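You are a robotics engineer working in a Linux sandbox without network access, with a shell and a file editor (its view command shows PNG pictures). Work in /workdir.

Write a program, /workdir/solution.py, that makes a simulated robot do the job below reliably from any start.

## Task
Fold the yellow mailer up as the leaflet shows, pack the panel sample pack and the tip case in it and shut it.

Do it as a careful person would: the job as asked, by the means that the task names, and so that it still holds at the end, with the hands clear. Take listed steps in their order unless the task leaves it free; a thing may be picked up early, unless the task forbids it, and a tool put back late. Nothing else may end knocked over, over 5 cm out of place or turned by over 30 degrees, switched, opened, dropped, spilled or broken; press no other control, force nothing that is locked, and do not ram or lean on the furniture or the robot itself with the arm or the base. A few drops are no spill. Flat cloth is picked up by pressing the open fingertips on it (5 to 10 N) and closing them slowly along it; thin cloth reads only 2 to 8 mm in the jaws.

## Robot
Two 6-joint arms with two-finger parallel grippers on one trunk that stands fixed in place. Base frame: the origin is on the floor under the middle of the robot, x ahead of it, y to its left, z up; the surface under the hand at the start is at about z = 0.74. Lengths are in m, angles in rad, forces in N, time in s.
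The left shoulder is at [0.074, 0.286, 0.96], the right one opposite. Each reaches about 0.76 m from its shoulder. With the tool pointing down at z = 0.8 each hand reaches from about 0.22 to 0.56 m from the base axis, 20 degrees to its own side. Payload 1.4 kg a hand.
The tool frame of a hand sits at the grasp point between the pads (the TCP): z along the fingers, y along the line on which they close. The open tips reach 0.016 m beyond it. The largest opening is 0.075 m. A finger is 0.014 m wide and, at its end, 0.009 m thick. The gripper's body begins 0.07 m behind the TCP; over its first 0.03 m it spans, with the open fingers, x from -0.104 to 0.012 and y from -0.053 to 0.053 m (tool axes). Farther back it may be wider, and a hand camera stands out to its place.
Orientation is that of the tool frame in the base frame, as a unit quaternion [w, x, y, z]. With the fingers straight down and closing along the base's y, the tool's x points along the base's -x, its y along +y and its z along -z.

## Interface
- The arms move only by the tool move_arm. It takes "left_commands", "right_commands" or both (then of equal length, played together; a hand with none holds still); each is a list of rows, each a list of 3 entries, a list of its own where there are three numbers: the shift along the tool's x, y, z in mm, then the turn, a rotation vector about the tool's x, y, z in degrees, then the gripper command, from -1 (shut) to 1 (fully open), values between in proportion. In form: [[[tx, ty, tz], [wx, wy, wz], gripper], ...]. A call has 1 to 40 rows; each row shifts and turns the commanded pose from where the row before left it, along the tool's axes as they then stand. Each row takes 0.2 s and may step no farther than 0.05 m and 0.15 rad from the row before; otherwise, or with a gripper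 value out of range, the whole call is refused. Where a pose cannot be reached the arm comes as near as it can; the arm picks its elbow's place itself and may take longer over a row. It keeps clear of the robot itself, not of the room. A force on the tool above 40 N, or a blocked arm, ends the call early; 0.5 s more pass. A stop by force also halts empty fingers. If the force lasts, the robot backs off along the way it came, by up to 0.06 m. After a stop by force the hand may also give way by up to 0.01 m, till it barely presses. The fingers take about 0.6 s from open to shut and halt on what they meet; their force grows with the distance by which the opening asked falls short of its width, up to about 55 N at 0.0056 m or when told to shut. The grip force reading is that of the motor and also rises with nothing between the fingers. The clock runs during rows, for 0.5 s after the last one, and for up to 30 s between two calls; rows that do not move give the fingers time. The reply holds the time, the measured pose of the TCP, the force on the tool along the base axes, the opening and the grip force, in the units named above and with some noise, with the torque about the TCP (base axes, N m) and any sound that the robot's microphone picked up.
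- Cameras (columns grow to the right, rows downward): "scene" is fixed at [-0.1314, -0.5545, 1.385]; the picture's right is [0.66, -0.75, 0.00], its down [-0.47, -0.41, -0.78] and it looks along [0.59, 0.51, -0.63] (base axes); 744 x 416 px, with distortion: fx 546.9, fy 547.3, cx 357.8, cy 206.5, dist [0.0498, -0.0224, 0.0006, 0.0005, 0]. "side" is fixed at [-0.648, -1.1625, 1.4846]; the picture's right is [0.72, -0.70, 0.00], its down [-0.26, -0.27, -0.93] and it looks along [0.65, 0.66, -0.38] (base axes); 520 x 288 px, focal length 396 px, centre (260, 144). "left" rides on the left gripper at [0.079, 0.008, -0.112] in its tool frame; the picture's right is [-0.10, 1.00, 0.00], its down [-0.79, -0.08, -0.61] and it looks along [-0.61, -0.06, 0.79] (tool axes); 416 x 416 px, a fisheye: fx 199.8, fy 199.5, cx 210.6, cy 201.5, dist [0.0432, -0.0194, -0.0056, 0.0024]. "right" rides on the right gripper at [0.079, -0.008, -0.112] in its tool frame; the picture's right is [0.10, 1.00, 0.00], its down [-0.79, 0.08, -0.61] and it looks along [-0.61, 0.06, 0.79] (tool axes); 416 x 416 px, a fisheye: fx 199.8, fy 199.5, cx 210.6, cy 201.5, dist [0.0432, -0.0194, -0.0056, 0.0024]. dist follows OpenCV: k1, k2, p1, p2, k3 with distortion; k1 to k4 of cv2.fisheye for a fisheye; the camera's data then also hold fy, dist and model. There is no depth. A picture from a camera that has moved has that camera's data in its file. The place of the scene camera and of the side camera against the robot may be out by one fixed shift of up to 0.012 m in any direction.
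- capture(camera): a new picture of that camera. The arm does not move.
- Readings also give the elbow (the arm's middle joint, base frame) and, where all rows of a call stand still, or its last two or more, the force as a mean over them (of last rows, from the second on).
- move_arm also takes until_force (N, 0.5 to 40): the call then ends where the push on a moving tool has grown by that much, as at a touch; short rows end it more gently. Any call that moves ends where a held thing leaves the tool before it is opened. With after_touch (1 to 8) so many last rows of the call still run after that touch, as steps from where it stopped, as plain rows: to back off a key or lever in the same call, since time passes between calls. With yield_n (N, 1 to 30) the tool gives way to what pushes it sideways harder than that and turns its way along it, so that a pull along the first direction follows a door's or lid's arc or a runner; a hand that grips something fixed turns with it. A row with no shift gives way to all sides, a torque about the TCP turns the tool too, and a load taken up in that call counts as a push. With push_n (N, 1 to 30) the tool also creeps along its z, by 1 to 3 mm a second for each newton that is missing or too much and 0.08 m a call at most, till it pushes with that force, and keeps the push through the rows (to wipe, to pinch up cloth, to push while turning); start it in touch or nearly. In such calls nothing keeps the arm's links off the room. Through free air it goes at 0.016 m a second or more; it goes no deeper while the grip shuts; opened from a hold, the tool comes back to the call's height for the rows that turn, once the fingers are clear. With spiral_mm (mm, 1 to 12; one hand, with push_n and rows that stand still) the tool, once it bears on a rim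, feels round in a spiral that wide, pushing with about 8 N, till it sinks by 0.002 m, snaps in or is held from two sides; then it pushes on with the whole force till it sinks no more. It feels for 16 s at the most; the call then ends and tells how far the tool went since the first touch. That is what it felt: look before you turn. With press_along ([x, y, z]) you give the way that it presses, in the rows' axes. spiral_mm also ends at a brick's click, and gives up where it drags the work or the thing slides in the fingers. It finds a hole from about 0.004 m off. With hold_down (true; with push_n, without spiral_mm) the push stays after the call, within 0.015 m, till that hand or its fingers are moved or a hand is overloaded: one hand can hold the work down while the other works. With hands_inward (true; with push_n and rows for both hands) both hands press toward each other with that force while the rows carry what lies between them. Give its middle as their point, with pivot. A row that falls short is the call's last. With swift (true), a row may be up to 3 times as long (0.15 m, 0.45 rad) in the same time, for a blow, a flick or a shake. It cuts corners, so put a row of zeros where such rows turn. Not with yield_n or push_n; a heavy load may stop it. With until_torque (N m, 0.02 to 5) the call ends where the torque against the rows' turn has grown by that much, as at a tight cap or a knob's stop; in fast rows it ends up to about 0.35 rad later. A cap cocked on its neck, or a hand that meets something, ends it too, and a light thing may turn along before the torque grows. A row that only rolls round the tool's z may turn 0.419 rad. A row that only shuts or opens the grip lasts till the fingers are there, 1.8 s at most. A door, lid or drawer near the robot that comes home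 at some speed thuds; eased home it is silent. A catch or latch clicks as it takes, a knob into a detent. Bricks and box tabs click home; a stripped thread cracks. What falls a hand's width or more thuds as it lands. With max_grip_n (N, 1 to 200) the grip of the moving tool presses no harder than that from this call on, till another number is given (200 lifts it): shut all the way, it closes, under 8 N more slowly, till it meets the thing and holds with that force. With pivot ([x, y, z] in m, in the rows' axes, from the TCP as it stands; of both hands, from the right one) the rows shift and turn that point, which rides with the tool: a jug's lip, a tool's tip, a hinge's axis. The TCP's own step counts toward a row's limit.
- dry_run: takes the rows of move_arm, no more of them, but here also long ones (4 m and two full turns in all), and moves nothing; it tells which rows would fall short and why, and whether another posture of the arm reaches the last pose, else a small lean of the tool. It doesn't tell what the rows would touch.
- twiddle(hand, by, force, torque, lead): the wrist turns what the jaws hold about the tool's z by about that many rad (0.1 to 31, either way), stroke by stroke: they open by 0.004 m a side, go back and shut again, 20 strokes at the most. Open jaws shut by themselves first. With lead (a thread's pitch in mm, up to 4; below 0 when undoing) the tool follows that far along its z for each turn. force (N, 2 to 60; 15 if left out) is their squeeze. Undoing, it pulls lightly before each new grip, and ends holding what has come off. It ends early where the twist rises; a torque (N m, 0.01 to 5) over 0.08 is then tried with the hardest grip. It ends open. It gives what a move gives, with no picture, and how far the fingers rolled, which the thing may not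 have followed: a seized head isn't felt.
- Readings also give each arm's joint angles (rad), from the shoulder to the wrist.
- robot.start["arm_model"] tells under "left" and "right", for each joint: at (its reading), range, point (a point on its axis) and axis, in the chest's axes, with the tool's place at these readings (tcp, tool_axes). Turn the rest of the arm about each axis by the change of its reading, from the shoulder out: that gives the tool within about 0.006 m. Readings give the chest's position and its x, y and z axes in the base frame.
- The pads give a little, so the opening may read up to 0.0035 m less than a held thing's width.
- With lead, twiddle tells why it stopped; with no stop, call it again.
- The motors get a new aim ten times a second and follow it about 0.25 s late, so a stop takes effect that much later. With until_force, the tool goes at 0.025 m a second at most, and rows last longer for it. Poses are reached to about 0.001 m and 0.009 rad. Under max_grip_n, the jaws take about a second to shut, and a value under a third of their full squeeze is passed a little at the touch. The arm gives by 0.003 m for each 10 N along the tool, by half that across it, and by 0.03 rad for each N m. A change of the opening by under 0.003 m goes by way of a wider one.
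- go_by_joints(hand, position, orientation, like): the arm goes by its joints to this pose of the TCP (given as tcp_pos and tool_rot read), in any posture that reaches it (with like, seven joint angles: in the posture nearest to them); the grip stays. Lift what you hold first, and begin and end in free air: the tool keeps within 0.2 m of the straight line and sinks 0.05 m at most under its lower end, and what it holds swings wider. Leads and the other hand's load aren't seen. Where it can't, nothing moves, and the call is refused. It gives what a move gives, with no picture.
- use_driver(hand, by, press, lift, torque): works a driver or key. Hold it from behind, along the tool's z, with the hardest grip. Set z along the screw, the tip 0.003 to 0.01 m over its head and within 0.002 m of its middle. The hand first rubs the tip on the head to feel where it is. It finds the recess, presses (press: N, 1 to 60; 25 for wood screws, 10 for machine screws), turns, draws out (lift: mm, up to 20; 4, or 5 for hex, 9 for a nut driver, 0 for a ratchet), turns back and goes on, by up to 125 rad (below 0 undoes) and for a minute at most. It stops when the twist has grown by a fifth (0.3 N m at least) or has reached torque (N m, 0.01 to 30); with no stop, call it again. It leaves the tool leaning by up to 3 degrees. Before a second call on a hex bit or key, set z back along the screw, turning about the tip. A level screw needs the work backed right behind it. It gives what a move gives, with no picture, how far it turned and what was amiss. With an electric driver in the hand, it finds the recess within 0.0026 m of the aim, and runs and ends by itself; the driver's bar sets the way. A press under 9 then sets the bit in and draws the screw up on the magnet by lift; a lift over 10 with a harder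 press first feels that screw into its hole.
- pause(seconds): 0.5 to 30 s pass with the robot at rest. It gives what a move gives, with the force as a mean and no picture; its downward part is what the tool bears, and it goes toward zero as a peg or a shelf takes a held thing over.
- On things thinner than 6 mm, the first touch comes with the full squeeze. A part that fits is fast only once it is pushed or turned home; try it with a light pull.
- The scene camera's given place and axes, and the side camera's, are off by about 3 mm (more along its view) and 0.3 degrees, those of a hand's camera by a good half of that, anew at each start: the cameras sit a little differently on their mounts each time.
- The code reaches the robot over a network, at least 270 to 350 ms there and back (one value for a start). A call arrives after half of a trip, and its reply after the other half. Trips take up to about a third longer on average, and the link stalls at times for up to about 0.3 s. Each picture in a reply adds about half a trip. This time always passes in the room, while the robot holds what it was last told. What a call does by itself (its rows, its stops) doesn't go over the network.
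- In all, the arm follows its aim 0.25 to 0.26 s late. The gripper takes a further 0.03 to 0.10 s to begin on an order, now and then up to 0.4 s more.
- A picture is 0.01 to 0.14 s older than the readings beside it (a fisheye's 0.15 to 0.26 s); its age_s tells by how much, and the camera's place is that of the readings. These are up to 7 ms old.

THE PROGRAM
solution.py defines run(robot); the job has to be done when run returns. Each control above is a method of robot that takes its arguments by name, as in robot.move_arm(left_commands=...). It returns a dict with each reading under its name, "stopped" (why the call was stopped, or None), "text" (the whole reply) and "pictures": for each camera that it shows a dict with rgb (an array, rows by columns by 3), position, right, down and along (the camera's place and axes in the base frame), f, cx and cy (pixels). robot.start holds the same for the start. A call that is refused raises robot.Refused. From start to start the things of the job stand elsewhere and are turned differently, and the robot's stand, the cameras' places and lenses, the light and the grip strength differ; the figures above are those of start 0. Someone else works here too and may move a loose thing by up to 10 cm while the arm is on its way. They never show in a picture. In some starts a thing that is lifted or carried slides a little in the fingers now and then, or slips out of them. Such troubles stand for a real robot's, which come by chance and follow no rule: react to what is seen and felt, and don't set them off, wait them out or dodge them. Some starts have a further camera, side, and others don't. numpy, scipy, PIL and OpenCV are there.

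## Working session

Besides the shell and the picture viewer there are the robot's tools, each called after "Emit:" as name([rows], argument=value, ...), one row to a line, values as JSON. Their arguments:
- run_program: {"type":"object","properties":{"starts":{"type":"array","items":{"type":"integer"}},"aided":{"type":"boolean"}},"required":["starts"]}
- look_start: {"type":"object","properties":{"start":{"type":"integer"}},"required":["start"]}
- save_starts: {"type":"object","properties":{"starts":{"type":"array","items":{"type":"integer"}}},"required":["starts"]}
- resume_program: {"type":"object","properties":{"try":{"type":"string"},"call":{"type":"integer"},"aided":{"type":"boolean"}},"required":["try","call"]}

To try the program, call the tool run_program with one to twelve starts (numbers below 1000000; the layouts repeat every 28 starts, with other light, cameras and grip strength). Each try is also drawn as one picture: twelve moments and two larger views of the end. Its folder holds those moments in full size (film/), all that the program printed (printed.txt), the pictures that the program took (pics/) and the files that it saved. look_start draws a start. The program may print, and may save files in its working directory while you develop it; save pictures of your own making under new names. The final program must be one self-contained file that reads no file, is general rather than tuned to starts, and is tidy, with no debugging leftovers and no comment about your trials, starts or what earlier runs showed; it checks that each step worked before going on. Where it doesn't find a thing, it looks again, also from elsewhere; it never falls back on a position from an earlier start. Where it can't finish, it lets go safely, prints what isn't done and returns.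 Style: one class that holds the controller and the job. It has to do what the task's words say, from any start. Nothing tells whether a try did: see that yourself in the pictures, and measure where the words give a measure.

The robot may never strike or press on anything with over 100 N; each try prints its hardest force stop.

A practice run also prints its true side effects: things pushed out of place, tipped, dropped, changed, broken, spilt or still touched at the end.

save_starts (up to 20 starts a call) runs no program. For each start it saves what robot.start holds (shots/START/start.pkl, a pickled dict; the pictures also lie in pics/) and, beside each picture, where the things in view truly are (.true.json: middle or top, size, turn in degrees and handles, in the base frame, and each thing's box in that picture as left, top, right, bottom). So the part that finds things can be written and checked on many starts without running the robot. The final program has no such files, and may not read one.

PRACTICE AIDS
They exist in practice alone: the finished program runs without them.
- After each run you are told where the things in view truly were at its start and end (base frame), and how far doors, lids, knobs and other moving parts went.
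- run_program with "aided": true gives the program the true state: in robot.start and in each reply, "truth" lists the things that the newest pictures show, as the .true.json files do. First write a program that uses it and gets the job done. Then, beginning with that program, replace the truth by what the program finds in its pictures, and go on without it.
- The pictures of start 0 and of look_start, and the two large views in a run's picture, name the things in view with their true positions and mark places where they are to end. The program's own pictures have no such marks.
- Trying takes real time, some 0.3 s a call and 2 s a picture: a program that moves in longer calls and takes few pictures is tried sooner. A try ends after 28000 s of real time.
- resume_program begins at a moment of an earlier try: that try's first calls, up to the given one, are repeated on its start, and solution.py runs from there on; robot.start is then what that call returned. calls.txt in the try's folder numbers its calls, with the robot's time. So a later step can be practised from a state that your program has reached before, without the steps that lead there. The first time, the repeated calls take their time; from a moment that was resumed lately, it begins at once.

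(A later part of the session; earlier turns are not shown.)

```bash
cd /workdir; wc src/*; cat src/a_head.py src/e_plan.py
```

```text
   219   1543  10156 src/a_head.py
   106    751   6304 src/b_kin.py
    78    465   4066 src/c_card.py
   290   2097  18097 src/d_cam.py
   217   1337  12207 src/e_move.py
   334   2746  22976 src/e_plan.py
   418   2789  24026 src/f_hold.py
   393   2664  22532 src/f_zfold.py
   202   1247  11334 src/g_pack.py
    76    387   3823 src/z_tail.py
  2333  16026 135521 total
"""Fold a roll-end mailer, pack two items in it and shut it, with two arms.

Lengths are in mm and angles in degrees unless a name says otherwise. The box frame sits
on the table under the middle of the mailer's floor, x to its right, y toward its lid.
The right hand works on the side x > 0 and the left hand on the side x < 0.
"""
import contextlib
import re
from collections import Counter
from functools import partial
from itertools import chain, islice

import cv2
import numpy as np
from scipy import ndimage
from scipy.sparse.csgraph import shortest_path
from scipy.spatial.transform import Rotation

HAND = {-1: "left", 1: "right"}
END = {-1: "-", 1: "+"}
JOINTS = [0, 1, 3, 4, 5, 6]
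UP = np.array([0.0, 0.0, 1.0])
TIP = 16.0
CARD = 2.7
TABLE_GUESS = 740.0
# The wall on the left stands at least this far beyond the bench's edge.
WALL_GAP = 20.0
# The robot's beam overhangs the table up to this x, too low for an upright wall to pass under it.
BEAM = 172.0
# How far the front wall is held outward to get it from under the beam.
LOW = 40.0
MAP_CORNER, MAP_STEP, MAP_SIZE = np.array([0.0, -750.0]), 5.0, (190, 290)
ITEMS = {"tip case": (104, 26, 17), "sample pack": (66, 44, 18)}
# Where the fingertips let each item go, in the box frame, and how far the hand leans forward there.
BERTHS = {"tip case": ((4, 27, 14), 18), "sample pack": ((4, -14, 16), 0)}


def mirrored(half):
    return half + [(-x, y) for x, y in half[::-1]]


# Panels of the flat blank: parent, direction away from the crease, place of the crease
# along that direction, outline. A name that ends in + or - tells the side of the box.
PANELS = {
    "floor": (None, (0, 0), 0, mirrored([(88.2, -54), (88.2, 54)])),
    "front": ("floor", (0, -1), 54, mirrored([(4, -102.5), (9, -106), (11, -112.4), (85, -112.4), (85, -54)])),
    "back": ("floor", (0, 1), 54, mirrored([(85, 54), (85, 113.1)])),
    "lid": ("back", (0, 1), 113.1, mirrored([(77, 113.1), (77, 217.6)])),
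    "tuck": ("lid", (0, 1), 217.6,
             mirrored([(72, 217.6), (72, 251), (70.5, 259), (66.2, 265.4), (60, 269.7), (52, 271.2)])),
}
EAR = [(85, 56.8), (131, 57), (134, 60), (134, 96.5), (110, 109.5), (85, 111)]
for _sign, _end in ((1, "+"), (-1, "-")):
    for _name, _parent, _crease, _outline in (
            ("front ear", "front", 85, [(x, -y) for x, y in EAR]),
            ("back ear", "back", 85, EAR),
            ("outer", "floor", 88.2, [(88.2, -55.3), (147.2, -55.3), (147.2, 55.3), (88.2, 55.3)]),
            ("top", "outer" + _end, 147.2, [(147.2, -51), (154.2, -51), (154.2, 51), (147.2, 51)]),
            ("inner", "top" + _end, 154.2,
             [(154.2, -51), (211, -48), (211, -38), (214, -36), (214, -20), (211, -18),
              (211, 18), (214, 20), (214, 36), (211, 38), (211, 48), (154.2, 51)]),
            ("wing", "lid", 77, [(77, 115.5), (95, 122.5), (105, 131), (115, 143), (126.3, 160),
                                 (126.3, 194.5), (77, 211.8)])):
        PANELS[_name + _end] = (_parent, (_sign, 0), _crease, [(_sign * x, y) for x, y in _outline])
INDEX = {name: i for i, name in enumerate(PANELS)}
CREASE_AXES = np.array([(way[1], -way[0], 0) for _, way, _, _ in PANELS.values()], float)
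CREASE_POINTS = np.array([(way[0] * crease, way[1] * crease, CARD / 2) for _, way, crease, _ in PANELS.values()])
# RIDES[i, k] tells whether panel i turns with the crease of panel k.
RIDES = np.eye(len(PANELS), dtype=bool)
for _name, (_parent, *_) in list(PANELS.items())[1:]:
    RIDES[INDEX[_name]] |= RIDES[INDEX[_parent]]

# The hands' most demanding poses in each step, for work on the side x > 0: the working (1) or
# the other (-1) hand, its fingertips in the box frame, its facing and its lean.
STEPS = {
    "book": [(1, (50, -81, 10), 0, (8, 0)), (1, (50, 143, 80), 0, (8, 12)), (1, (50, 40, 130), 0, (8, -32)),
             (1, (50, -5, 108), 0, (8, -20)), (-1, (-60, 100, 5), 180, (-38, 14)), (-1, (-150, 115, 130), 180, (-30, -8))],
    "front": [(1, (55, -112, 32), 0, (30, 0)), (1, (55, -10, 20), 0, (30, 0)), (-1, (-62, 22, 5), 180, (-30, -8))],
    "ears": [(1, (165, 75, 20), -90, (43, -15)), (1, (160, 20, 28), 0, (43, -20)), (1, (55, 35, 18), 0, (43, -20)),
             (1, (162, -80, 20), 0, (43, -12)), (1, (60, -30, 20), 0, (43, 14)), (-1, (-38, -56, 24), 180, (-27, -6))],
    "roll": [(1, (225, -8, 12), -90, (40, -33)), (1, (64, -8, 76), -90, (35, -33)), (1, (75, -8, 17), -90, (0, -33)),
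             (-1, (-85, 22, 30), -90, (0, -44)), (-1, (-87, 42, 49), -90, (0, -21)), (-1, (-87, 24, 125), -90, (0, -21))],
    "pack": [],
    "wing": [(1, (115, 113, 105), 0, (55, 0)), (1, (54, 50, 105), 0, (55, 0)), (1, (115, 113, 165), 0, (55, 0)),
             (-1, (-85, -8, 35), -90, (0, -33)), (-1, (-85, -35, 77), -90, (0, -33))],
    "last wing": [(1, (115, 113, 105), 0, (66, 0)), (1, (54, 50, 105), 0, (66, 0)), (1, (115, 113, 165), 0, (66, 0)),
                  (-1, (-85, -15, 40), -90, (0, -47)), (-1, (-85, -51, 74), -90, (0, -47))],
    "tuck": [(1, (120, 85, 197), -90, (15, -8)), (1, (0, 15, 200), -90, (15, -5)), (1, (0, 15, 145), -90, (15, -22)),
             (-1, (-64, 62, 111), 180, (-66, 0)), (-1, (-115, 62, 130), 180, (-66, 0)), (-1, (-120, 62, 185), 180, (-62, 0))],
    "shut": [(1, (0, 50, 205), 0, (25, 0)), (1, (0, 30, 150), 0, (25, -35)), (1, (0, -50, 60), 0, (25, -20))],
}

# Layout of the estimated state: per arm, its joints' offsets, sags and gains and the errors
# of its foot and of its camera's mount; the error of the picture in hand; the box's x, y, z
# and yaw; the angle of every crease.
ARM = {-1: slice(0, 30), 1: slice(30, 60)}
SHOT = slice(60, 66)
BOX = slice(66, 70)
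FOLD = 70
ARM_SPREAD = ([.01, .015, .015, .035, .03, .04] + [1e-4, .0015, .004, .01, .006, 1e-4] + [.005, .005, .008, .012, .005, .002]
              + [9, 4, 4] + [.012] * 3 + [1.5] * 3 + [.003] * 3)
SHOT_SPREAD = [.6] * 3 + [.004] * 3


def turn(vector):
    """Rotation matrix of a rotation vector in radians."""
    return cv2.Rodrigues(np.array(vector, float))[0]


def turn_vector(rotation):
    return cv2.Rodrigues(np.array(rotation, float))[0].ravel()


def frame(rotation=np.eye(3), place=(0, 0, 0)):
    pose = np.zeros((4, 4))
    pose[:3, :3], pose[:3, 3], pose[3, 3] = rotation, place, 1
    return pose


def inverse(pose):
    return frame(pose[:3, :3].T, -pose[:3, :3].T @ pose[:3, 3])


def apply(pose, points):
    """Points moved by a pose, or by each of an array of poses."""
    points = np.asarray(points, float)
    if pose.ndim == 2:
        return points @ pose[:3, :3].T + pose[:3, 3]
    if points.ndim == 1:
        return apply(pose, points[None])[..., 0, :]
    moved = pose[..., :3, :].reshape(-1, 4) @ np.vstack([points.T, np.ones(len(points))])
    return moved.reshape(*pose.shape[:-2], 3, len(points)).swapaxes(-1, -2)


def raised(pose, height):
    return frame(place=UP * height) @ pose


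def planar(x, y, z, yaw):
    """Level pose, or an array of them."""
    x, y, z, yaw = np.broadcast_arrays(x, y, z, np.radians(yaw))
    cos, sin, zero = np.cos(yaw), np.sin(yaw), np.zeros(yaw.shape)
    entries = [cos, -sin, zero, x, sin, cos, zero, y, zero, zero, zero + 1, z, zero, zero, zero, zero + 1]
    return np.stack(entries, -1).reshape(*yaw.shape, 4, 4)


def lattice(*axes):
    return np.stack(np.meshgrid(*axes, indexing="ij"), -1)


def blend(a, b, share):
    rotation = a[:3, :3] @ turn(share * turn_vector(a[:3, :3].T @ b[:3, :3]))
    return frame(rotation, a[:3, 3] + share * (b[:3, 3] - a[:3, 3]))


def steps_to(a, b, step):
    """Poses that lead from one pose to another in steps that a row may take."""
    change = inverse(a) @ b
    count = max(1, int(np.ceil(max(np.linalg.norm(change[:3, 3]) / step, np.linalg.norm(turn_vector(change[:3, :3])) / .11))))
    return [blend(a, b, k / count) for k in range(1, count + 1)]


def polar(angle):
    return np.array([np.cos(np.radians(angle)), np.sin(np.radians(angle))])


def wrap(angle):
    return (angle + 180) % 360 - 180


def tool(tip, facing, lean=(0, 0), across=0.0):
    """Pose of a hand that points down, with its fingertips at `tip`.

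    `facing` is the heading of the side that carries the camera, `lean` tips the wrist toward
    (x, y) by that many degrees, and `across` moves the point meant along the jaws' line.
    """
    rotation = turn(np.cross(UP, np.radians([*lean, 0]))) @ turn(UP * np.radians(facing)) @ np.diag([1., -1, -1])
    return frame(rotation, np.asarray(tip, float) - rotation @ (0, across, TIP))


def leaning(angle):
    """A turn about the front wall's crease, outward."""
    crease = frame(place=(0, -54, CARD / 2))
    return crease @ frame(turn((np.radians(angle), 0, 0))) @ inverse(crease)


def heading(pose):
    return np.degrees(np.arctan2(pose[..., 1, 0], pose[..., 0, 0]))


class Mishap(Exception):
    """Raised where a step has gone wrong and is to be begun again."""


class Impasse(Exception):
    """Raised where the job cannot go on without harm."""


class MailerJob:
    def __init__(self, robot):
        self.robot = robot
        self.reading = robot.start
        self.arms = {side: self.read_arm(robot.start["arm_model"][name]) for side, name in HAND.items()}
        self.command = {side: self.forward(side, self.joints(side)) for side in HAND}
        self.opening = {side: 75.0 for side in HAND}
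        self.lead = {side: np.zeros(3) for side in HAND}
        self.mounts = {side: [] for side in HAND}
        self.walls, self.items, self.sizes, self.table_colour = [], {}, dict(ITEMS), {}
        self.holding, self.packed, self.locked, self.moves, self.clicks = {}, set(), set(), dict.fromkeys(ITEMS, 0), 0
        self.explored, self.tried, self.setbacks, self.last_seen, self.freed = False, Counter(), [], {}, False
        self.clutter = self.support = np.full(MAP_SIZE[::-1], 300.0)
        self.build_card_model()
        self.forget()

    def forget(self):
        """Begin the estimate of the arms' errors and of the blank's place anew."""
        self.state = np.zeros(FOLD + len(PANELS))
        self.state[BOX] = 400, -50, TABLE_GUESS, 0
        self.cov = np.diag(np.square(ARM_SPREAD * 2 + SHOT_SPREAD + [100, 100, 8, 50] + [.3] * len(PANELS)))

    # ------------------------------------------------------------------ the table and what is on it

    def bare_table(self, shot):
        """Pixels of the even surface that surrounds the flat blank."""
        shade = np.log(cv2.GaussianBlur(shot["rgb"], (0, 0), 1.0) + 8)
        ring = (self.edge_point + 20 * self.edge_normal)[self.edge_cut]
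        seeds = self.project(shot, apply(self.view(shot, self.state), ring[self.panel_at(ring) < 0]))
        seeds = seeds[~self.lookup(shot["hidden"] | shot["card"], seeds)]
        if len(seeds) < 30:
            return np.zeros(shot["card"].shape, bool)
        self.table_colour.setdefault(shot["side"], np.median(self.lookup(shot["rgb"], seeds), 0))
        shade -= np.median(self.lookup(shade, seeds), 0)
        bright = shade.mean(2)
        slope = np.hypot(cv2.Sobel(bright, -1, 1, 0), cv2.Sobel(bright, -1, 0, 1)) / 8
        even = (np.abs(bright) < .4) & (np.abs(shade - bright[..., None]).max(2) < .05) & (slope < .022) & ~shot["hidden"]
        labels = ndimage.label(ndimage.binary_opening(even, np.ones((3, 3))))[0]
        votes = np.bincount(self.lookup(labels * (np.abs(bright) < .15), seeds), minlength=labels.max() + 1)
        votes[0] = 0
        return ndimage.binary_dilation(votes[labels] > .12 * votes.max(), iterations=2)

    def cells(self):
        """The points of the table that a map's cells stand for."""
        return lattice(*(np.arange(size) for size in MAP_SIZE), 0)[:, :, 0].swapaxes(0, 1) * MAP_STEP + (*MAP_CORNER, self.state[BOX][2])

    def map_table(self, shots):
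        """Find the table's extent, the walls around it and the clutter on it."""
        cells = self.cells()
        bare, looks = np.zeros((2, *cells.shape[:2]))
        for shot in shots:
            camera = self.camera(shot)
            steep = camera[2, 3] - cells[..., 2] > .42 * np.linalg.norm(cells - camera[:3, 3], axis=-1)
            pixels = self.project(shot, apply(inverse(camera), cells))
            bare += self.lookup(self.bare_table(shot), pixels) & steep
            looks += ~self.lookup(shot["hidden"], pixels) & steep
        free = bare > .3 * looks
        blank = self.panel_at(apply(inverse(self.box()), cells)) >= 0
        own = ndimage.binary_dilation(blank, iterations=3) | (self.item_room(cells) < 22)
        labels = ndimage.label(ndimage.binary_opening(free | own, iterations=2))[0]
        free &= labels == np.bincount(labels[own]).argmax()
        hull = cv2.convexHull(cv2.findNonZero((ndimage.binary_opening(free, iterations=2) | blank).astype("u1")))
        table = cv2.fillConvexPoly(np.zeros(free.shape, "u1"), hull, 1) > 0
        corners = cv2.approxPolyDP(hull, 3, True)[:, 0] * MAP_STEP + MAP_CORNER
        self.walls = []
        for a, b in zip(corners, np.roll(corners, -1, 0)):
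            normal = np.array([b[1] - a[1], a[0] - b[0]]) / np.linalg.norm(b - a)
            normal *= np.sign(normal @ (a - corners.mean(0)))
            if np.linalg.norm(b - a) > 150 and all(normal @ (a - arm["points"][0, :2]) > 60 for arm in self.arms.values()):
                self.walls.append((normal, normal @ a + WALL_GAP * (normal[1] > .5)))
        signed = lambda mask: (ndimage.distance_transform_edt(mask) - ndimage.distance_transform_edt(~mask)) * MAP_STEP
        shaded = (cells[..., 0] < BEAM + 63) & (np.abs(cells[..., 1]) < 460)
        blocked = ndimage.binary_opening(ndimage.binary_erosion(table, iterations=3) & ~free & ~own & ~shaded, np.ones((2, 2)))
        self.support, self.clutter = signed(table), signed(~self.unbitten(blocked, own))

    @staticmethod
    def unbitten(blocked, own):
        """Large things have straight edges also where the blank lies against or under them."""
        labels, count = ndimage.label(blocked)
        for thing in (labels == label for label in range(1, count + 1)):
            if thing.sum() > 500:
                hull = cv2.fillConvexPoly(np.zeros(thing.shape, "u1"), cv2.convexHull(cv2.findNonZero(thing.astype("u1"))), 1)
                blocked = blocked | (hull > 0) & own & ndimage.binary_dilation(thing, iterations=14)
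        return blocked

    def mapped(self, layer, points):
        return self.lookup(layer, (points[..., :2] - MAP_CORNER) / MAP_STEP)

    @staticmethod
    def least(layer, places, points):
        """The least value of a map under points that ride with a thing, for each of its places (x, y, z, yaw)."""
        shifts, turns = (places[:, :2] - MAP_CORNER) @ (1, 1j), np.exp(1j * np.radians(places[:, 3]))
< truncated lines 302-353 >

    def hand_room(self, side, poses, opening, *skip):
        """Least distance from a hand at each of the poses to the card, the items and the other hand."""
        parts, other = self.hand_parts(-side, self.opening[-side]), self.true_pose(-side)
        cloud = [apply(other, np.vstack(parts + [part.mean(0) for part in parts])), apply(self.box(), self.footprint(1))]
        if "mailer" in skip:
            cloud, other = [cloud[0] + 1e3], self.perch(-side)
        block = lattice(np.linspace(-.5, .5, 7), (-.5, 0, .5), (.3, 1)).reshape(-1, 3)
        held = self.holding.get(side, (None,))[0]
        cloud += [apply(pose, block * self.sizes[name]) for name, pose in self.items.items() if name not in (*skip, held)]
        x, y, z = np.moveaxis((np.vstack(cloud) - poses[..., None, :3, 3]) @ poses[..., :3, :3], -1, 0)
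        up = np.clip((TIP - z) / 84, 0, 1)
        gaps = [np.maximum.reduce([low - x, x - high, np.abs(y) - half, back - z, z - ahead]) for low, high, half, back, ahead in (
            (-7 - 78 * up, 7 + 5 * up, opening / 2 + 9 + 14 * up, -68, TIP), (-104, 12, 53, -100, -68),
            (-76, -12, 32, -290, -100), (-20, 96, 22, -138, -105), *[(-56, 56, 24, -15, 35)] * (held in ITEMS))]
        return np.minimum(np.minimum.reduce(gaps).min(-1), self.arm_room(side, poses, other))

    def arm_room(self, side, poses, others):
        """Least distance between the arms, taken as rows of balls, with one hand at each of the poses and the other at others."""
        def balls(side, poses):
            _, elbow, wrist = self.linkage(side, poses)
            knuckle = wrist - 60 * poses[..., :3, 2]
            hand = apply(poses, [(-44, 0, -175), (-44, 0, -125), (70, 0, -120), *lattice((-82, -10), (-31, 31), -88).reshape(-1, 3)])
            upper = np.linspace(self.arms[side]["points"][1], elbow, 4, endpoint=False, axis=-2)
            return np.concatenate([upper, np.linspace(elbow, knuckle, 6, axis=-2), wrist[..., None, :], hand], -2)

        radii = np.array([48] * 11 + [42, 42, 30] + [29] * 4)
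        return (np.linalg.norm(balls(side, poses)[..., None, :] - balls(-side, others)[..., None, :, :], axis=-1) - radii - radii[:, None]).min((-1, -2))

    @staticmethod
    def step_poses(step, side):
        return [(side * hand, tool((side * x, y, z), 90 + side * (facing - 90), (side * lean[0], lean[1])))
                for hand, (x, y, z), facing, lean in STEPS[step]]

    def step_points(self, step, side, every=4):
        """Points of the box frame that the card and the fingertips need in a step."""
        tips = [apply(pose, (0, 0, TIP)) for _, pose in self.step_poses(step, side)]
        return np.vstack([self.footprint(every)] + tips + [lattice((-214, 214), (110, 165), 20).reshape(-1, 3)] * (step == "book"))

    def fitness(self, step, side, places, load=None):
        """How much room a step has with the box at each of the places (x, y, z, yaw), and what that costs.

        A load is the name of an item to be packed and the grip by which it is taken.
        """
        boxes, cells, points = planar(*places.T), self.cells(), self.step_points(step, side)
        floor = lattice((-75, 75), (-40, 85 if step == "book" else 45), 0).reshape(-1, 3)
        room = np.minimum.reduce([self.least(self.room(cells), places, points) - 6, self.least(self.support, places, floor) + 8,
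                                  self.beam_room(places, points) + 12])
        if load:
            pose = self.items[load[0]] @ load[1]
            arm = np.vstack([apply(pose, np.vstack(self.hand_parts(side, 60))), np.linspace(*self.linkage(side, pose)[1:], 12)])
            room = np.minimum.reduce([room, self.least(self.distances(arm), places, points).clip(0, 90) / 2 - 20,
                                      self.berths(side, *load, boxes)[1].max(0)])
        if step in ("pack", "tuck"):
            room = np.minimum(room, np.max([self.grip_room(hand, ("wall", hand, 1), boxes) for hand in HAND], 0) - 12)
        for hand, pose in self.step_poses(step, side):
            hopeful = room > (-40 if len(places) > 1 else -1e3)
            room[hopeful] = np.minimum(room[hopeful], self.ease(hand, boxes[hopeful] @ pose))
            room[~hopeful] -= 15
        crowding = np.clip(20 - self.least(self.item_room(cells), places, points), 0, 22)
        setbacks = sum(np.hypot(np.linalg.norm(places[:, :2] - place[:2], axis=1), 2 * wrap(places[:, 3] - place[3])) < 25
                       for place in self.setbacks[1:])
        return room, 3 * np.maximum(22 - room, 0) + 25 * np.maximum(6 - room, 0) + 3 * crowding + 45 * setbacks

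    def better_side(self, step):
        """The hand that has more room for a step, with the box at its best place."""
        places = lattice(np.arange(260, 440, 15), np.arange(-260, 200, 20), self.state[BOX][2], np.arange(-150, -25, 10)).reshape(-1, 4)
        return max(HAND, key=lambda side: min(self.fitness(step, side, places)[0].max(), 15) + side)

    def route(self, side, grip, judge):
        """The cheapest way to slide the box by a grip to a place for which `judge` gives a low cost: its cost and its places."""
        def tolls(places):
            ease = self.ease(side, planar(*places.T) @ hold)
            toll = 2 + np.maximum(8 - ease, 0) - self.least(-hazard, places, points)
            for clearance in (partial(self.least, room, points=points), partial(self.beam_room, points=tall)):
                toll += 30 * np.maximum(min(clearance(start[None])[0], 3 + 8 * self.tried["blocked"]) - 2 - clearance(places), 0)
            return toll + 1e4 * (ease < lowest)

        def ends(places):
            return judge(places) + 25 * np.maximum(4 - self.ease(side, raised(planar(*places.T) @ hold @ frame(place=(0, 0, -55)), 25)), 0)

        start, hold, cells, points = self.state[BOX], self.grip_poses(*grip)[-1], self.cells(), self.footprint()
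        tall = np.vstack([points[points[:, 2] > 48], lattice((-112, 112), -54 * (grip[0] == "front"), 0).reshape(-1, 3) * (grip[0] != "low front")])
        room, lowest = self.room(cells), min(2, self.ease(side, self.box() @ hold) - .1)
        hazard = 1.5 * np.maximum(14 - room, 0) + .3 * np.maximum(12 - self.item_room(cells), 0) + .1 * np.maximum(120 - cells[..., 0], 0)
        axes = [np.arange(start[0] % 15 + 210, 520, 15), np.arange(start[1] % 20 - 440, 240, 20), start[3] % 10 + np.arange(-270, 90, 10)]
        places = lattice(axes[0], axes[1], start[2], axes[2])[:, :, 0]
        node = np.unravel_index(np.linalg.norm(np.concatenate([places[..., :2] - start[:2], wrap(places[..., 3:] - start[3])], -1), axis=-1).argmin(), places.shape[:3])
        open_ = self.ease(side, planar(*np.moveaxis(places, -1, 0)) @ hold) >= lowest
        open_[node] = True
        toll, end = np.full((2, *open_.shape), np.inf)
        toll[open_], end[open_] = tolls(places[open_]), ends(places[open_])
        total = end
        for _ in range(50):
            total = np.minimum(end, ndimage.minimum_filter(total + toll, 3, mode=("nearest", "nearest", "wrap")))
        way, cost = [], total[node]
        while total[node] < end[node] and len(way) < 50:
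            around = (node + lattice(*[(0, -1, 1)] * 3).reshape(-1, 3)) % open_.shape
            around = around[np.abs(around - node)[:, :2].max(1) < 2]
            node = tuple(around[(total + toll)[tuple(around.T)].argmin()])
            way.append(places[node])
        nearby = places[node] + lattice(np.arange(-12, 13, 4), np.arange(-15, 16, 5), 0, np.arange(-6, 7, 3)).reshape(-1, 4)
        gains = end[node] + toll[node] * bool(way) - ends(nearby) - tolls(nearby)
        return (cost - gains.max(), way[:-1] + [nearby[gains.argmax()]]) if gains.max() > 0 else (cost, way)

    # ------------------------------------------------------------------ finding things

    def item_colours(self, shot, name, light):
        """In more or less light: pixels of an item's case, likeness to its white label (-1 to 1), and a tint that rises by 2 into the case."""
        red, green, blue = (shot["rgb"] / self.table_colour[shot["side"]]).transpose(2, 0, 1)
        reddish = (red > 1.4 * green + .05) & (green - blue < .3 * (red - blue))
        bright = np.maximum(red, green)
        case, tint = (bright < .75 * light ** .7) & ~reddish, -5 * np.log(bright + .05) * (red < 1.4 * blue + .1)
        if name == "tip case":
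            case, tint = reddish, 2.0 * reddish
        return case & ~shot["hidden"], np.clip((blue / light - 1.15) / .35, -1, 1) * ~shot["hidden"], tint

    def find_item(self, shot, name, near=None):
        """Score, pose and size of an item that lies on the table (near a pose, if given): by its label, or else by its outline."""
        camera, table, (length, width, height) = self.camera(shot), self.state[BOX][2], ITEMS[name]
        sample = lambda image, poses, points: self.lookup(image, 4 * self.project(shot, apply(poses, points)) + 1.5)
        facing = lambda poses, points, normals: (apply(poses, points) * (normals @ np.swapaxes(poses[:, :3, :3], 1, 2))).sum(-1) < 0
        along = np.linspace(-.8, .8, 7)
        rim = np.vstack([lattice(along, (-1, 1), 0).reshape(-1, 3), lattice((-1, 1), along[::2], 0).reshape(-1, 3)])
        edges = np.vstack([rim + UP, rim - UP, lattice((-1, 1), (-1, 1), 0).reshape(-1, 3)])

        def by_label(size, places):
            poses, outward = inverse(camera) @ planar(*places.T), np.trunc(rim)
            border, flanks = (rim * (.425, .35, 0) + UP) * size, (rim + UP) * size / 2
            crisp = sum(sample(fine[1], poses, border - gap * outward) - sample(fine[1], poses, border + gap * outward) for gap in (1.5, 3.5))
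            masked = sample(fine[2], poses, border) * (near is not None)
            seen = facing(poses, flanks, outward) * (1 - masked)
            return (.2 * (crisp * (1 - masked)).mean(1) / (1 - .65 * masked.mean(1))
                    + .2 * (sample(fine[0], poses, flanks) * seen).sum(1) / np.maximum(seen.sum(1), 1))

        def by_outline(size, places):
            poses, points, outward = inverse(camera) @ planar(*places.T), (edges + UP) * size / 2, np.trunc(edges)
            one = np.eye(3)[np.abs(outward).argmax(1)] * outward
            contour = facing(poses, points, one) ^ facing(poses, points, outward - one)
            within = points - 1.8 * outward
            steps = sum(np.clip(sample(fine[3], poses, within) - sample(fine[3], poses, points + gap * outward), -2, 2) for gap in (2, 5))
            return .2 * (steps * contour * (sample(fine[0], poses, within) > 0)).sum(1) / contour.sum(1)

        cells = lattice(np.arange(150, 900, 7), np.arange(-600, 600, 7), table).reshape(-1, 3)
        cells = cells[(self.mapped(self.support, cells) > -20) & (camera[2, 3] - table > .35 * np.linalg.norm(cells - camera[:3, 3], axis=1))]
        if near is not None:
            cells = cells[np.linalg.norm(cells - near[:3, 3], axis=1) < 150]
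        cells, found = cells[self.mapped(self.clutter, cells) > -30], []
        for score, size, light in ([(by_label, (length, width, height), light) for light in (1, .72, .52)]
                                   + [(by_outline, size, 1) for size in ((length, width, height), (length, height, width))]):
            if any(best > (.62 if score is by_label else .5) for best, _, _, how in found if how is by_label):
                break
            case, white, tint = self.item_colours(shot, name, light)
            fine = [cv2.resize(image.astype("f4"), None, fx=4, fy=4) for image in (2 * case - 1, white, shot["hidden"], tint)]
            if score is by_label:
                likely = ndimage.binary_dilation(case, iterations=30) & (cv2.blur(white, (3, 3)) > 0) & (cv2.blur(white, (61, 61)) < .6)
                likely |= ndimage.binary_dilation(likely, iterations=10) & shot["hidden"] & (near is not None)
            else:
                likely = ndimage.binary_dilation(ndimage.binary_opening(case, np.ones((3, 3))), iterations=3)
            middles = cells[self.lookup(likely, self.project(shot, apply(inverse(camera), cells + UP * height)))]
            if len(middles):
                places = (np.c_[middles, 0 * middles[:, 0]][:, None] + lattice(0, 0, 0, np.arange(0, 180, 12)).reshape(-1, 4)).reshape(-1, 4)
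                place, best = self.refine(partial(score, size), places, np.array([7.0, 7, 0, 12]))
                found.append((best, planar(*place), size, score))
        return max((sight[:3] for sight in found if sight[0] > .5), key=lambda sight: sight[0], default=None)

    @staticmethod
    def viewpoints():
        return [(side, tool((x, y, 985), facing, lean)) for side, x, y, facing, lean in (
            (-1, 310, 70, 130, (-3, 4)), (-1, 335, 10, 205, (-8, 3)), (-1, 390, -70, 165, (-17, 14)),
            (1, 380, -310, 165, (-5, 1)), (1, 335, -240, 205, (-5, -2)), (1, 310, -180, 130, (-3, 4)))]

    def survey(self):
        """Look over the table from high up, find the blank, and map what is around it."""
        shots = []
        for side, pose in self.viewpoints():
            self.park(-side)
            self.travel(side, pose, 75)
            shots.append(self.snap(side))
        self.forget()
        found = [self.search(shot, 340, 180) for shot in shots]
        order = np.argsort([-score for _, score in found])
        if found[order[0]][1] < .3:
            raise Mishap("the mailer is not in sight")
        self.state = found[order[0]][0]
        for index in order:
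            self.fit(shots[index], self.search(shots[index], 75, 10)[0])
        self.map_table(shots)
        return shots, next(shot for shot, (_, score) in zip(shots, found) if score > .7 * found[order[0]][1])

    def note_items(self, shots, least=.5):
        for name in set(ITEMS) - set(self.items) - self.packed:
            places = [None] + [self.box()] * bool(self.locked) + [frame(place=self.last_seen[name]) for name in {name} & set(self.last_seen)]
            found = [sight for sight in (self.find_item(shot, name, near) for shot in shots for near in places) if sight and sight[0] > least]
            if found:
                _, self.items[name], self.sizes[name] = max(found, key=lambda sight: sight[0])

    def calibrate(self):
        """Look at the blank from many sides and heights, to learn how each arm truly stands."""
        shots = []
        for side in (1, -1):
            self.park(-side)
            for swing, lean, height, aside in ((0, (0, 0), 160, 0), (-80, (0, 0), 110, 0), (80, (0, 0), 110, 0), (70, (0, 25), 80, 40),
                                               (0, (25, 0), 80, 40), (-70, (0, -25), 80, -40), (-90, (35, 0), 70, 0)):
                pose, room = self.vantage(side, height, [swing], lean, aside)
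                if room > 10:
                    with contextlib.suppress(Mishap):
                        self.travel(side, pose)
                    shots.append(self.snap(side))
                    self.fit(shots[-1], self.search(shots[-1], 25, 0)[0])
        return shots
```

```bash
cd /workdir; sed -n 80,137p src/e_plan.py; cat src/e_move.py
```

```text
        gap = np.maximum(gap, points[..., 2] - self.state[BOX][2] - 50 + 2 * np.minimum(gap, 0))
        for normal, offset in self.walls:
            gap = np.minimum(gap, offset - points[..., 0] * normal[0] - points[..., 1] * normal[1])
        return gap

    def beam_room(self, places, points=((-112, -54), (112, -54))):
        """How far points of the box, by default the ends of its upright front wall, stay from the robot's beam."""
        return self.least(self.cells()[..., 0] - BEAM, places, np.array(points))

    def item_room(self, points, skip=None):
        gap = np.full(points.shape[:-1], 300.0)
        for name, pose in self.items.items():
            if name != skip and name not in self.packed:
                beyond = np.abs(apply(inverse(pose), points)) - np.array(self.sizes[name]) * (.5, .5, 1)
                gap = np.minimum(gap, np.linalg.norm(np.maximum(beyond, 0), axis=-1) + np.minimum(beyond[..., :2].max(-1), 0))
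        return gap

    def margins(self, side, poses):
        """How far (about mm) each pose is from the arm's limits and the robot's own body, and how far from the room."""
        angles, elbow, wrist = self.linkage(side, poses)
        joints, (low, high) = self.postures(side, poses, angles), self.arms[side]["range"].T
        own = np.array(2 * np.degrees(np.minimum(np.minimum(joints - low, high - joints).min(-1) - .05, (angles[..., 2] - .3) / 2)))
        near, parts, room = own > -14 - 1e3 * (own.size < 100), self.hand_parts(side, 50), own.copy()
        points = np.vstack([parts[1][4:], parts[3][4:]] + [(part + part[np.arange(8) ^ 4])[:4] / 2 for part in parts[4:]] + parts[4:])
        points, elbow, wrist, foot = apply(poses[near], points), elbow[near], wrist[near], self.arms[side]["points"][0]
        x, y, z = np.moveaxis(points, -1, 0)
        beam = np.maximum.reduce([x - 175, np.abs(y) - 470, z - 857])
        body = np.minimum(beam, np.maximum(np.sqrt((x - foot[0]) ** 2 + (y - foot[1]) ** 2) - 70, z - 1080)).min(-1)
        mast = np.linalg.norm(np.linspace(elbow[:, :2], wrist[:, :2], 7), axis=-1).min(0) - 130
        own[near] = np.minimum.reduce([own[near], body, mast, 3 * (z.min(-1) - self.state[BOX][2] - 8)])
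        room[near] = np.minimum(self.room(points).min(-1) - 12, np.minimum(self.room(wrist), self.room(elbow)) - 70)
        return own, room

    def ease(self, side, poses):
        """The smaller of the margins of each pose."""
        if poses.size > 16 * 2000:
            parts = np.array_split(poses.reshape(-1, 4, 4), poses.size // 16 // 2000 + 1)
            return np.concatenate([self.ease(side, part) for part in parts]).reshape(poses.shape[:-2])
        return np.minimum(*self.margins(side, poses))[()]

    def footprint(self, every=4):
        frames = self.panel_frames(self.state)
        return np.vstack([self.folded(frames, self.edge_owner[::every], self.edge_point[::every]),
                          self.folded(frames, self.face_owner[::every], self.face_point[::every])])

    def hand_room(self, side, poses, opening, *skip):
        """Least distance from a hand at each of the poses to the card, the items and the other hand."""
        parts, other = self.hand_parts(-side, self.opening[-side]), self.true_pose(-side)
        cloud = [apply(other, np.vstack(parts + [part.mean(0) for part in parts])), apply(self.box(), self.footprint(1))]
        if "mailer" in skip:
            cloud, other = [cloud[0] + 1e3], self.perch(-side)
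        block = lattice(np.linspace(-.5, .5, 7), (-.5, 0, .5), (.3, 1)).reshape(-1, 3)
        held = self.holding.get(side, (None,))[0]
        cloud += [apply(pose, block * self.sizes[name]) for name, pose in self.items.items() if name not in (*skip, held)]
        x, y, z = np.moveaxis((np.vstack(cloud) - poses[..., None, :3, 3]) @ poses[..., :3, :3], -1, 0)
        up = np.clip((TIP - z) / 84, 0, 1)
        gaps = [np.maximum.reduce([low - x, x - high, np.abs(y) - half, back - z, z - ahead]) for low, high, half, back, ahead in (
            (-7 - 78 * up, 7 + 5 * up, opening / 2 + 9 + 14 * up, -68, TIP), (-104, 12, 53, -100, -68),

    # ------------------------------------------------------------------ moving

    def at(self, tip, facing, lean=(0, 0), across=0.0):
        """A hand's pose in the base frame, from its pose at the box."""
        return self.box() @ tool(tip, facing, lean, across)

    def posture(self, side, goal, margin=0.03):
        return self.solve(side, goal, self.postures(side, goal), margin)

    def aim(self, side, goal):
        """The pose to command so that the hand truly comes to the goal."""
        joints = self.posture(side, goal, -.05)[0]
        command = goal
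        for _ in range(2):
            actual = self.corrected(side, joints, self.weight_torques(side, joints), self.state)
            command = self.forward(side, joints) @ inverse(actual) @ goal
            joints = self.solve(side, command, joints, -.05)[0]
        return command

    def rebase(self, side):
        """Take the measured pose for the commanded one; right only while the hand is free."""
        self.command[side] = self.forward(side, self.joints(side))

    def play(self, side, path, slack=13, **options):
        """Run a list of (commanded pose, opening). Where a row ends a call for a harmless reason, the others follow."""
        hitches = 0
        while path:
            rows = []
            for pose, self.opening[side] in path[:40]:
                step, self.command[side] = inverse(self.command[side]) @ pose, pose
                rows.append([step[:3, 3].tolist(), np.degrees(turn_vector(step[:3, :3])).tolist(),
                             float(np.clip(self.opening[side] / 37.5 - 1, -1, 1))])
            self.reading = self.robot.move_arm(**{HAND[side] + "_commands": rows}, **options)
            stopped, text, last = self.reading["stopped"], self.reading["text"], len(rows)
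            self.clicks += text.count("click")
            short = re.search(r"row (\d+): .*?short by ([\d.]+) m and ([\d.]+) rad", text)
            if stopped or short:
                self.rebase(side)
                if stopped and ("left the tool" not in stopped or side in self.holding):
                    raise Mishap(stopped.split(";")[0])
                if short and (1000 * float(short[2]) > slack or 100 * float(short[3]) > slack or hitches > 15):
                    raise Mishap(f"the {HAND[side]} arm fell short")
                last, hitches = min(int((short or re.search(r"row (\d+)", stopped) or (0, last))[1]), last), hitches + 1
                path[last:last + 1] = [(pose, opening) for goal, opening in path[last:last + 1] for pose in steps_to(self.command[side], goal, 45)]
            self.opening[side], path = path[last - 1][1], path[last:]

    @staticmethod
    def apart(a, b):
        """How far (about mm) two poses lie from each other."""
        return np.linalg.norm(np.r_[a[:3, 3] - b[:3, 3], 100 * turn_vector(a[:3, :3].T @ b[:3, :3])])

    def line(self, side, goals, step=10.0, opening=None):
        """Rows through the goals in straight lines. A goal may come with an opening of its own."""
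        path, pose, width = [], self.command[side], self.opening[side] if opening is None else opening
        for goal in goals:
            goal, wanted = goal if isinstance(goal, tuple) else (goal, width)
            poses = steps_to(pose, self.aim(side, goal), step)
            path += zip(poses, np.linspace(width, wanted, len(poses) + 1)[1:])
            pose, width = poses[-1], wanted
        return path

    def move(self, side, *goals, step=10.0, opening=None, **options):
        self.play(side, self.line(side, goals, step, opening), **options)

    def stay(self, side, rows, opening=None, **options):
        self.play(side, [(self.command[side], self.opening[side] if opening is None else opening)] * rows, **options)

    def between(self, side, start, target):
        """Poses on the way from one posture to another by the joints, in steps that a row may take."""
        arm, count = self.arms[side], 1
        while True:
            poses = np.eye(4)
            for point, axis, angles in zip(arm["points"], arm["axes"], np.linspace(start - arm["zero"], target - arm["zero"], count + 1).T):
                turns = np.tile(np.eye(4), (count + 1, 1, 1))
                turns[:, :3, :3] = Rotation.from_rotvec(np.outer(angles, axis)).as_matrix()
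                poses = poses @ frame(place=point) @ turns @ frame(place=-point)
            poses = poses @ arm["hand"]
            steps = np.linalg.inv(poses[:-1]) @ poses[1:]
            longest = max(np.linalg.norm(steps[:, :3, 3], axis=1).max() / 36, Rotation.from_matrix(steps[:, :3, :3]).magnitude().max() / .13)
            if longest <= 1:
                return poses[1:]
            count = int(count * longest) + 1

    def drawn_in(self, side, pose, least=0):
        """A pose moved toward the arm's foot, till the arm is not nearly straight. There its force readings run wild."""
        inward = (self.arms[side]["points"][0] - apply(pose, (0, 0, -200))) * (1, 1, 0)
        poses = np.array([frame(place=inward * shift / np.linalg.norm(inward)) @ pose for shift in range(least, 260, 15)])
        return poses[np.argmax(self.linkage(side, poses)[0][:, 2] > .7)]

    def draw_in(self, side):
        """Bend an arm that is nearly straight, a row at a time."""
        for _ in range(5):
            self.rebase(side)
            if self.linkage(side, self.command[side])[0][2] < .5:
                with contextlib.suppress(Mishap):
                    self.play(side, [(steps_to(self.command[side], self.drawn_in(side, self.command[side], 45), 48)[0], self.opening[side])])

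    def relaxed(self, side, pose):
        """A pose leaned a little about the fingertips, if that gives the arm the room that it lacks."""
        if self.ease(side, pose) > 6:
            return pose
        leans, tip = lattice(*[np.arange(-16, 17, 4)] * 2, 0).reshape(-1, 3), frame(place=apply(pose, (0, 0, TIP)))
        poses = np.array([tip @ frame(turn(np.radians(lean))) @ inverse(tip) @ pose for lean in leans])
        lost = np.minimum(self.hand_room(side, poses, 40) - min(self.hand_room(side, pose, 40), 15), 0)
        return poses[np.argmax(np.minimum(self.ease(side, poses), 8) + lost - np.linalg.norm(leans, axis=1) / 4)]

    def travel(self, side, goal, opening=None, come_what_may=False):
        """Go to a pose through free air, by the shortest way over a few stations that keeps clear of everything."""
        if self.explored and not come_what_may and self.ease(side, goal) < -25:
            raise Mishap(f"the {HAND[side]} arm has no room")
        self.rebase(side)
        ends, opening = np.array([self.true_pose(side), goal]), self.opening[side] if opening is None else opening

        def margins(poses):
            own, room = self.margins(side, poses)
            return np.stack([own, np.minimum(room + 12, self.hand_room(side, poses, max(opening, self.opening[side])))], -1)

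        def lack(poses):
            poses = poses @ inverse(self.command[side]) @ ends[0]
            away = np.linalg.norm(apply(poses, (0, 0, -60))[:, None] - apply(ends, (0, 0, -60)), axis=-1)[..., None]
            wanted = np.minimum((at_ends - (4, 3) + away * (.1, .2)).min(1), (0, 28))
            return max(0, (wanted - margins(poses)).max())

        stations = [self.perch(side)]
        for end in ends:
            lifted = [raised(end, max(30, self.state[BOX][2] + height - end[2, 3])) for height in (130, 200, 270)]
            stations += [self.drawn_in(side, pose) for pose in [end @ frame(place=(0, 0, -60)), *lifted]] + [self.drawn_in(side, lifted[2], 120)]
        joints = np.vstack([self.joints(side), self.posture(side, self.aim(side, goal))[0],
                            np.clip(self.postures(side, np.array(stations)), *(self.arms[side]["range"] + (.1, -.1)).T)])
        costs, at_ends, legs = np.linalg.norm((joints[:, None] - joints) * (350, 350, 300, 200, 200, 80), axis=-1) + 40, margins(ends), {}
        while True:
            before, way = shortest_path(costs, indices=0, return_predecessors=True)[1], [1]
            while way[0]:
                way.insert(0, before[way[0]])
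            way = list(zip(way, way[1:]))
            if all(leg in legs for leg in way):
                break
            for leg in set(way) - set(legs):
                poses = self.between(side, *joints[list(leg)])
                legs[leg] = poses, lack(poses)
                costs[leg] += 25 * legs[leg][1] + 2 * legs[leg][1] ** 2
        self.note("lack %.0f" % max(legs[leg][1] for leg in way)) if max(legs[leg][1] for leg in way) > 10 else 0
        if self.explored and not come_what_may and max(legs[leg][1] for leg in way) > 32:
            raise Mishap(f"the {HAND[side]} hand finds no free way")
        self.play(side, [(pose, opening) for leg in way for pose in (*legs[leg][0], legs[leg][0][-1])], slack=45)

    def perch(self, side):
        """Where a hand waits: drawn in, and as far to its own side as the walls allow once they are known."""
        if not self.walls and side < 0:
            return self.arms[side]["hand"]
        bearings = -side * np.arange(15, -51, -5) if self.walls else np.array([-15])
        poses = planar(*self.arms[side]["points"][0, :2], 0, bearings) @ tool((190, 0, 1050), 180, (-30, 0))
        return poses[np.argmax(np.minimum(self.ease(side, poses), 22))]

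    def park(self, side):
        self.let_go(side)
        if self.apart(self.true_pose(side), self.perch(side)) > 30:
            self.travel(side, self.perch(side), come_what_may=True)

    def rise(self, side, height):
        """Straight up, till the fingertips are that high over the table."""
        self.rebase(side)
        self.move(side, self.relaxed(side, raised(self.true_pose(side), max(0.0, height - self.where(side)[2]))), step=20, slack=30)

    def settle(self, side, goal, tolerance=1.0):
        """In free air, correct what the soft joints have left over."""
        for _ in range(3):
            self.rebase(side)
            if np.linalg.norm(apply(self.true_pose(side), (0, 0, TIP)) - apply(goal, (0, 0, TIP))) < tolerance:
                break
            self.move(side, goal)
        self.rebase(side)

    def wait(self, seconds):
        self.reading = self.robot.pause(seconds=seconds)

    def width(self, side):
        return self.reading[HAND[side] + "_gripper_width"] * 1000

    def push(self, side, rows, force, **options):
        """Stand still and press straight down."""
        self.stay(side, rows, push_n=force, press_along=self.downward(side), **options)

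    def downward(self, side):
        return (-self.true_pose(side)[2, :3]).tolist()

    def touch_down(self, side, force):
        """From just above the card, come down on it softly and then press, harder by steps while the joints' friction allows."""
        self.push(side, 7, 4)
        pushed = 4
        while pushed < force and self.strain(side) < 23:
            pushed = min(pushed + 7, force)
            self.push(side, 3, pushed)
        return pushed

    def strain(self, side):
        return np.linalg.norm(self.reading[HAND[side] + "_ft_force"])

    def press_down(self, side, force=12):
        """Press down, and keep pressing while the other hand works."""
        self.push(side, 2, self.touch_down(side, force), hold_down=True)

    def follow(self, side, goal, tolerance, most, carrier=lambda: np.eye(4)):
        """Against a load, lead the soft arm to a goal, which may ride on something that gives way. Tells by how much it is missed."""
        pose, opening = goal if isinstance(goal, tuple) else (goal, self.opening[side])
        for _ in range(4):
            self.move(side, (frame(place=self.lead[side]) @ carrier() @ pose, opening), step=6)
            missing = apply(carrier() @ pose, (0, 0, TIP)) - apply(self.true_pose(side), (0, 0, TIP))
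            lead = self.lead[side] + missing * (1, 1, .6)
            self.lead[side] = lead * min(1, most / np.linalg.norm(lead))
            if np.linalg.norm(missing) < tolerance:
                break
        return np.linalg.norm(missing)

    def set_box(self, pose):
        self.state[BOX] += (*(pose[:2, 3] - self.state[BOX][:2]), 0, wrap(heading(pose) - self.state[BOX][3]))
```

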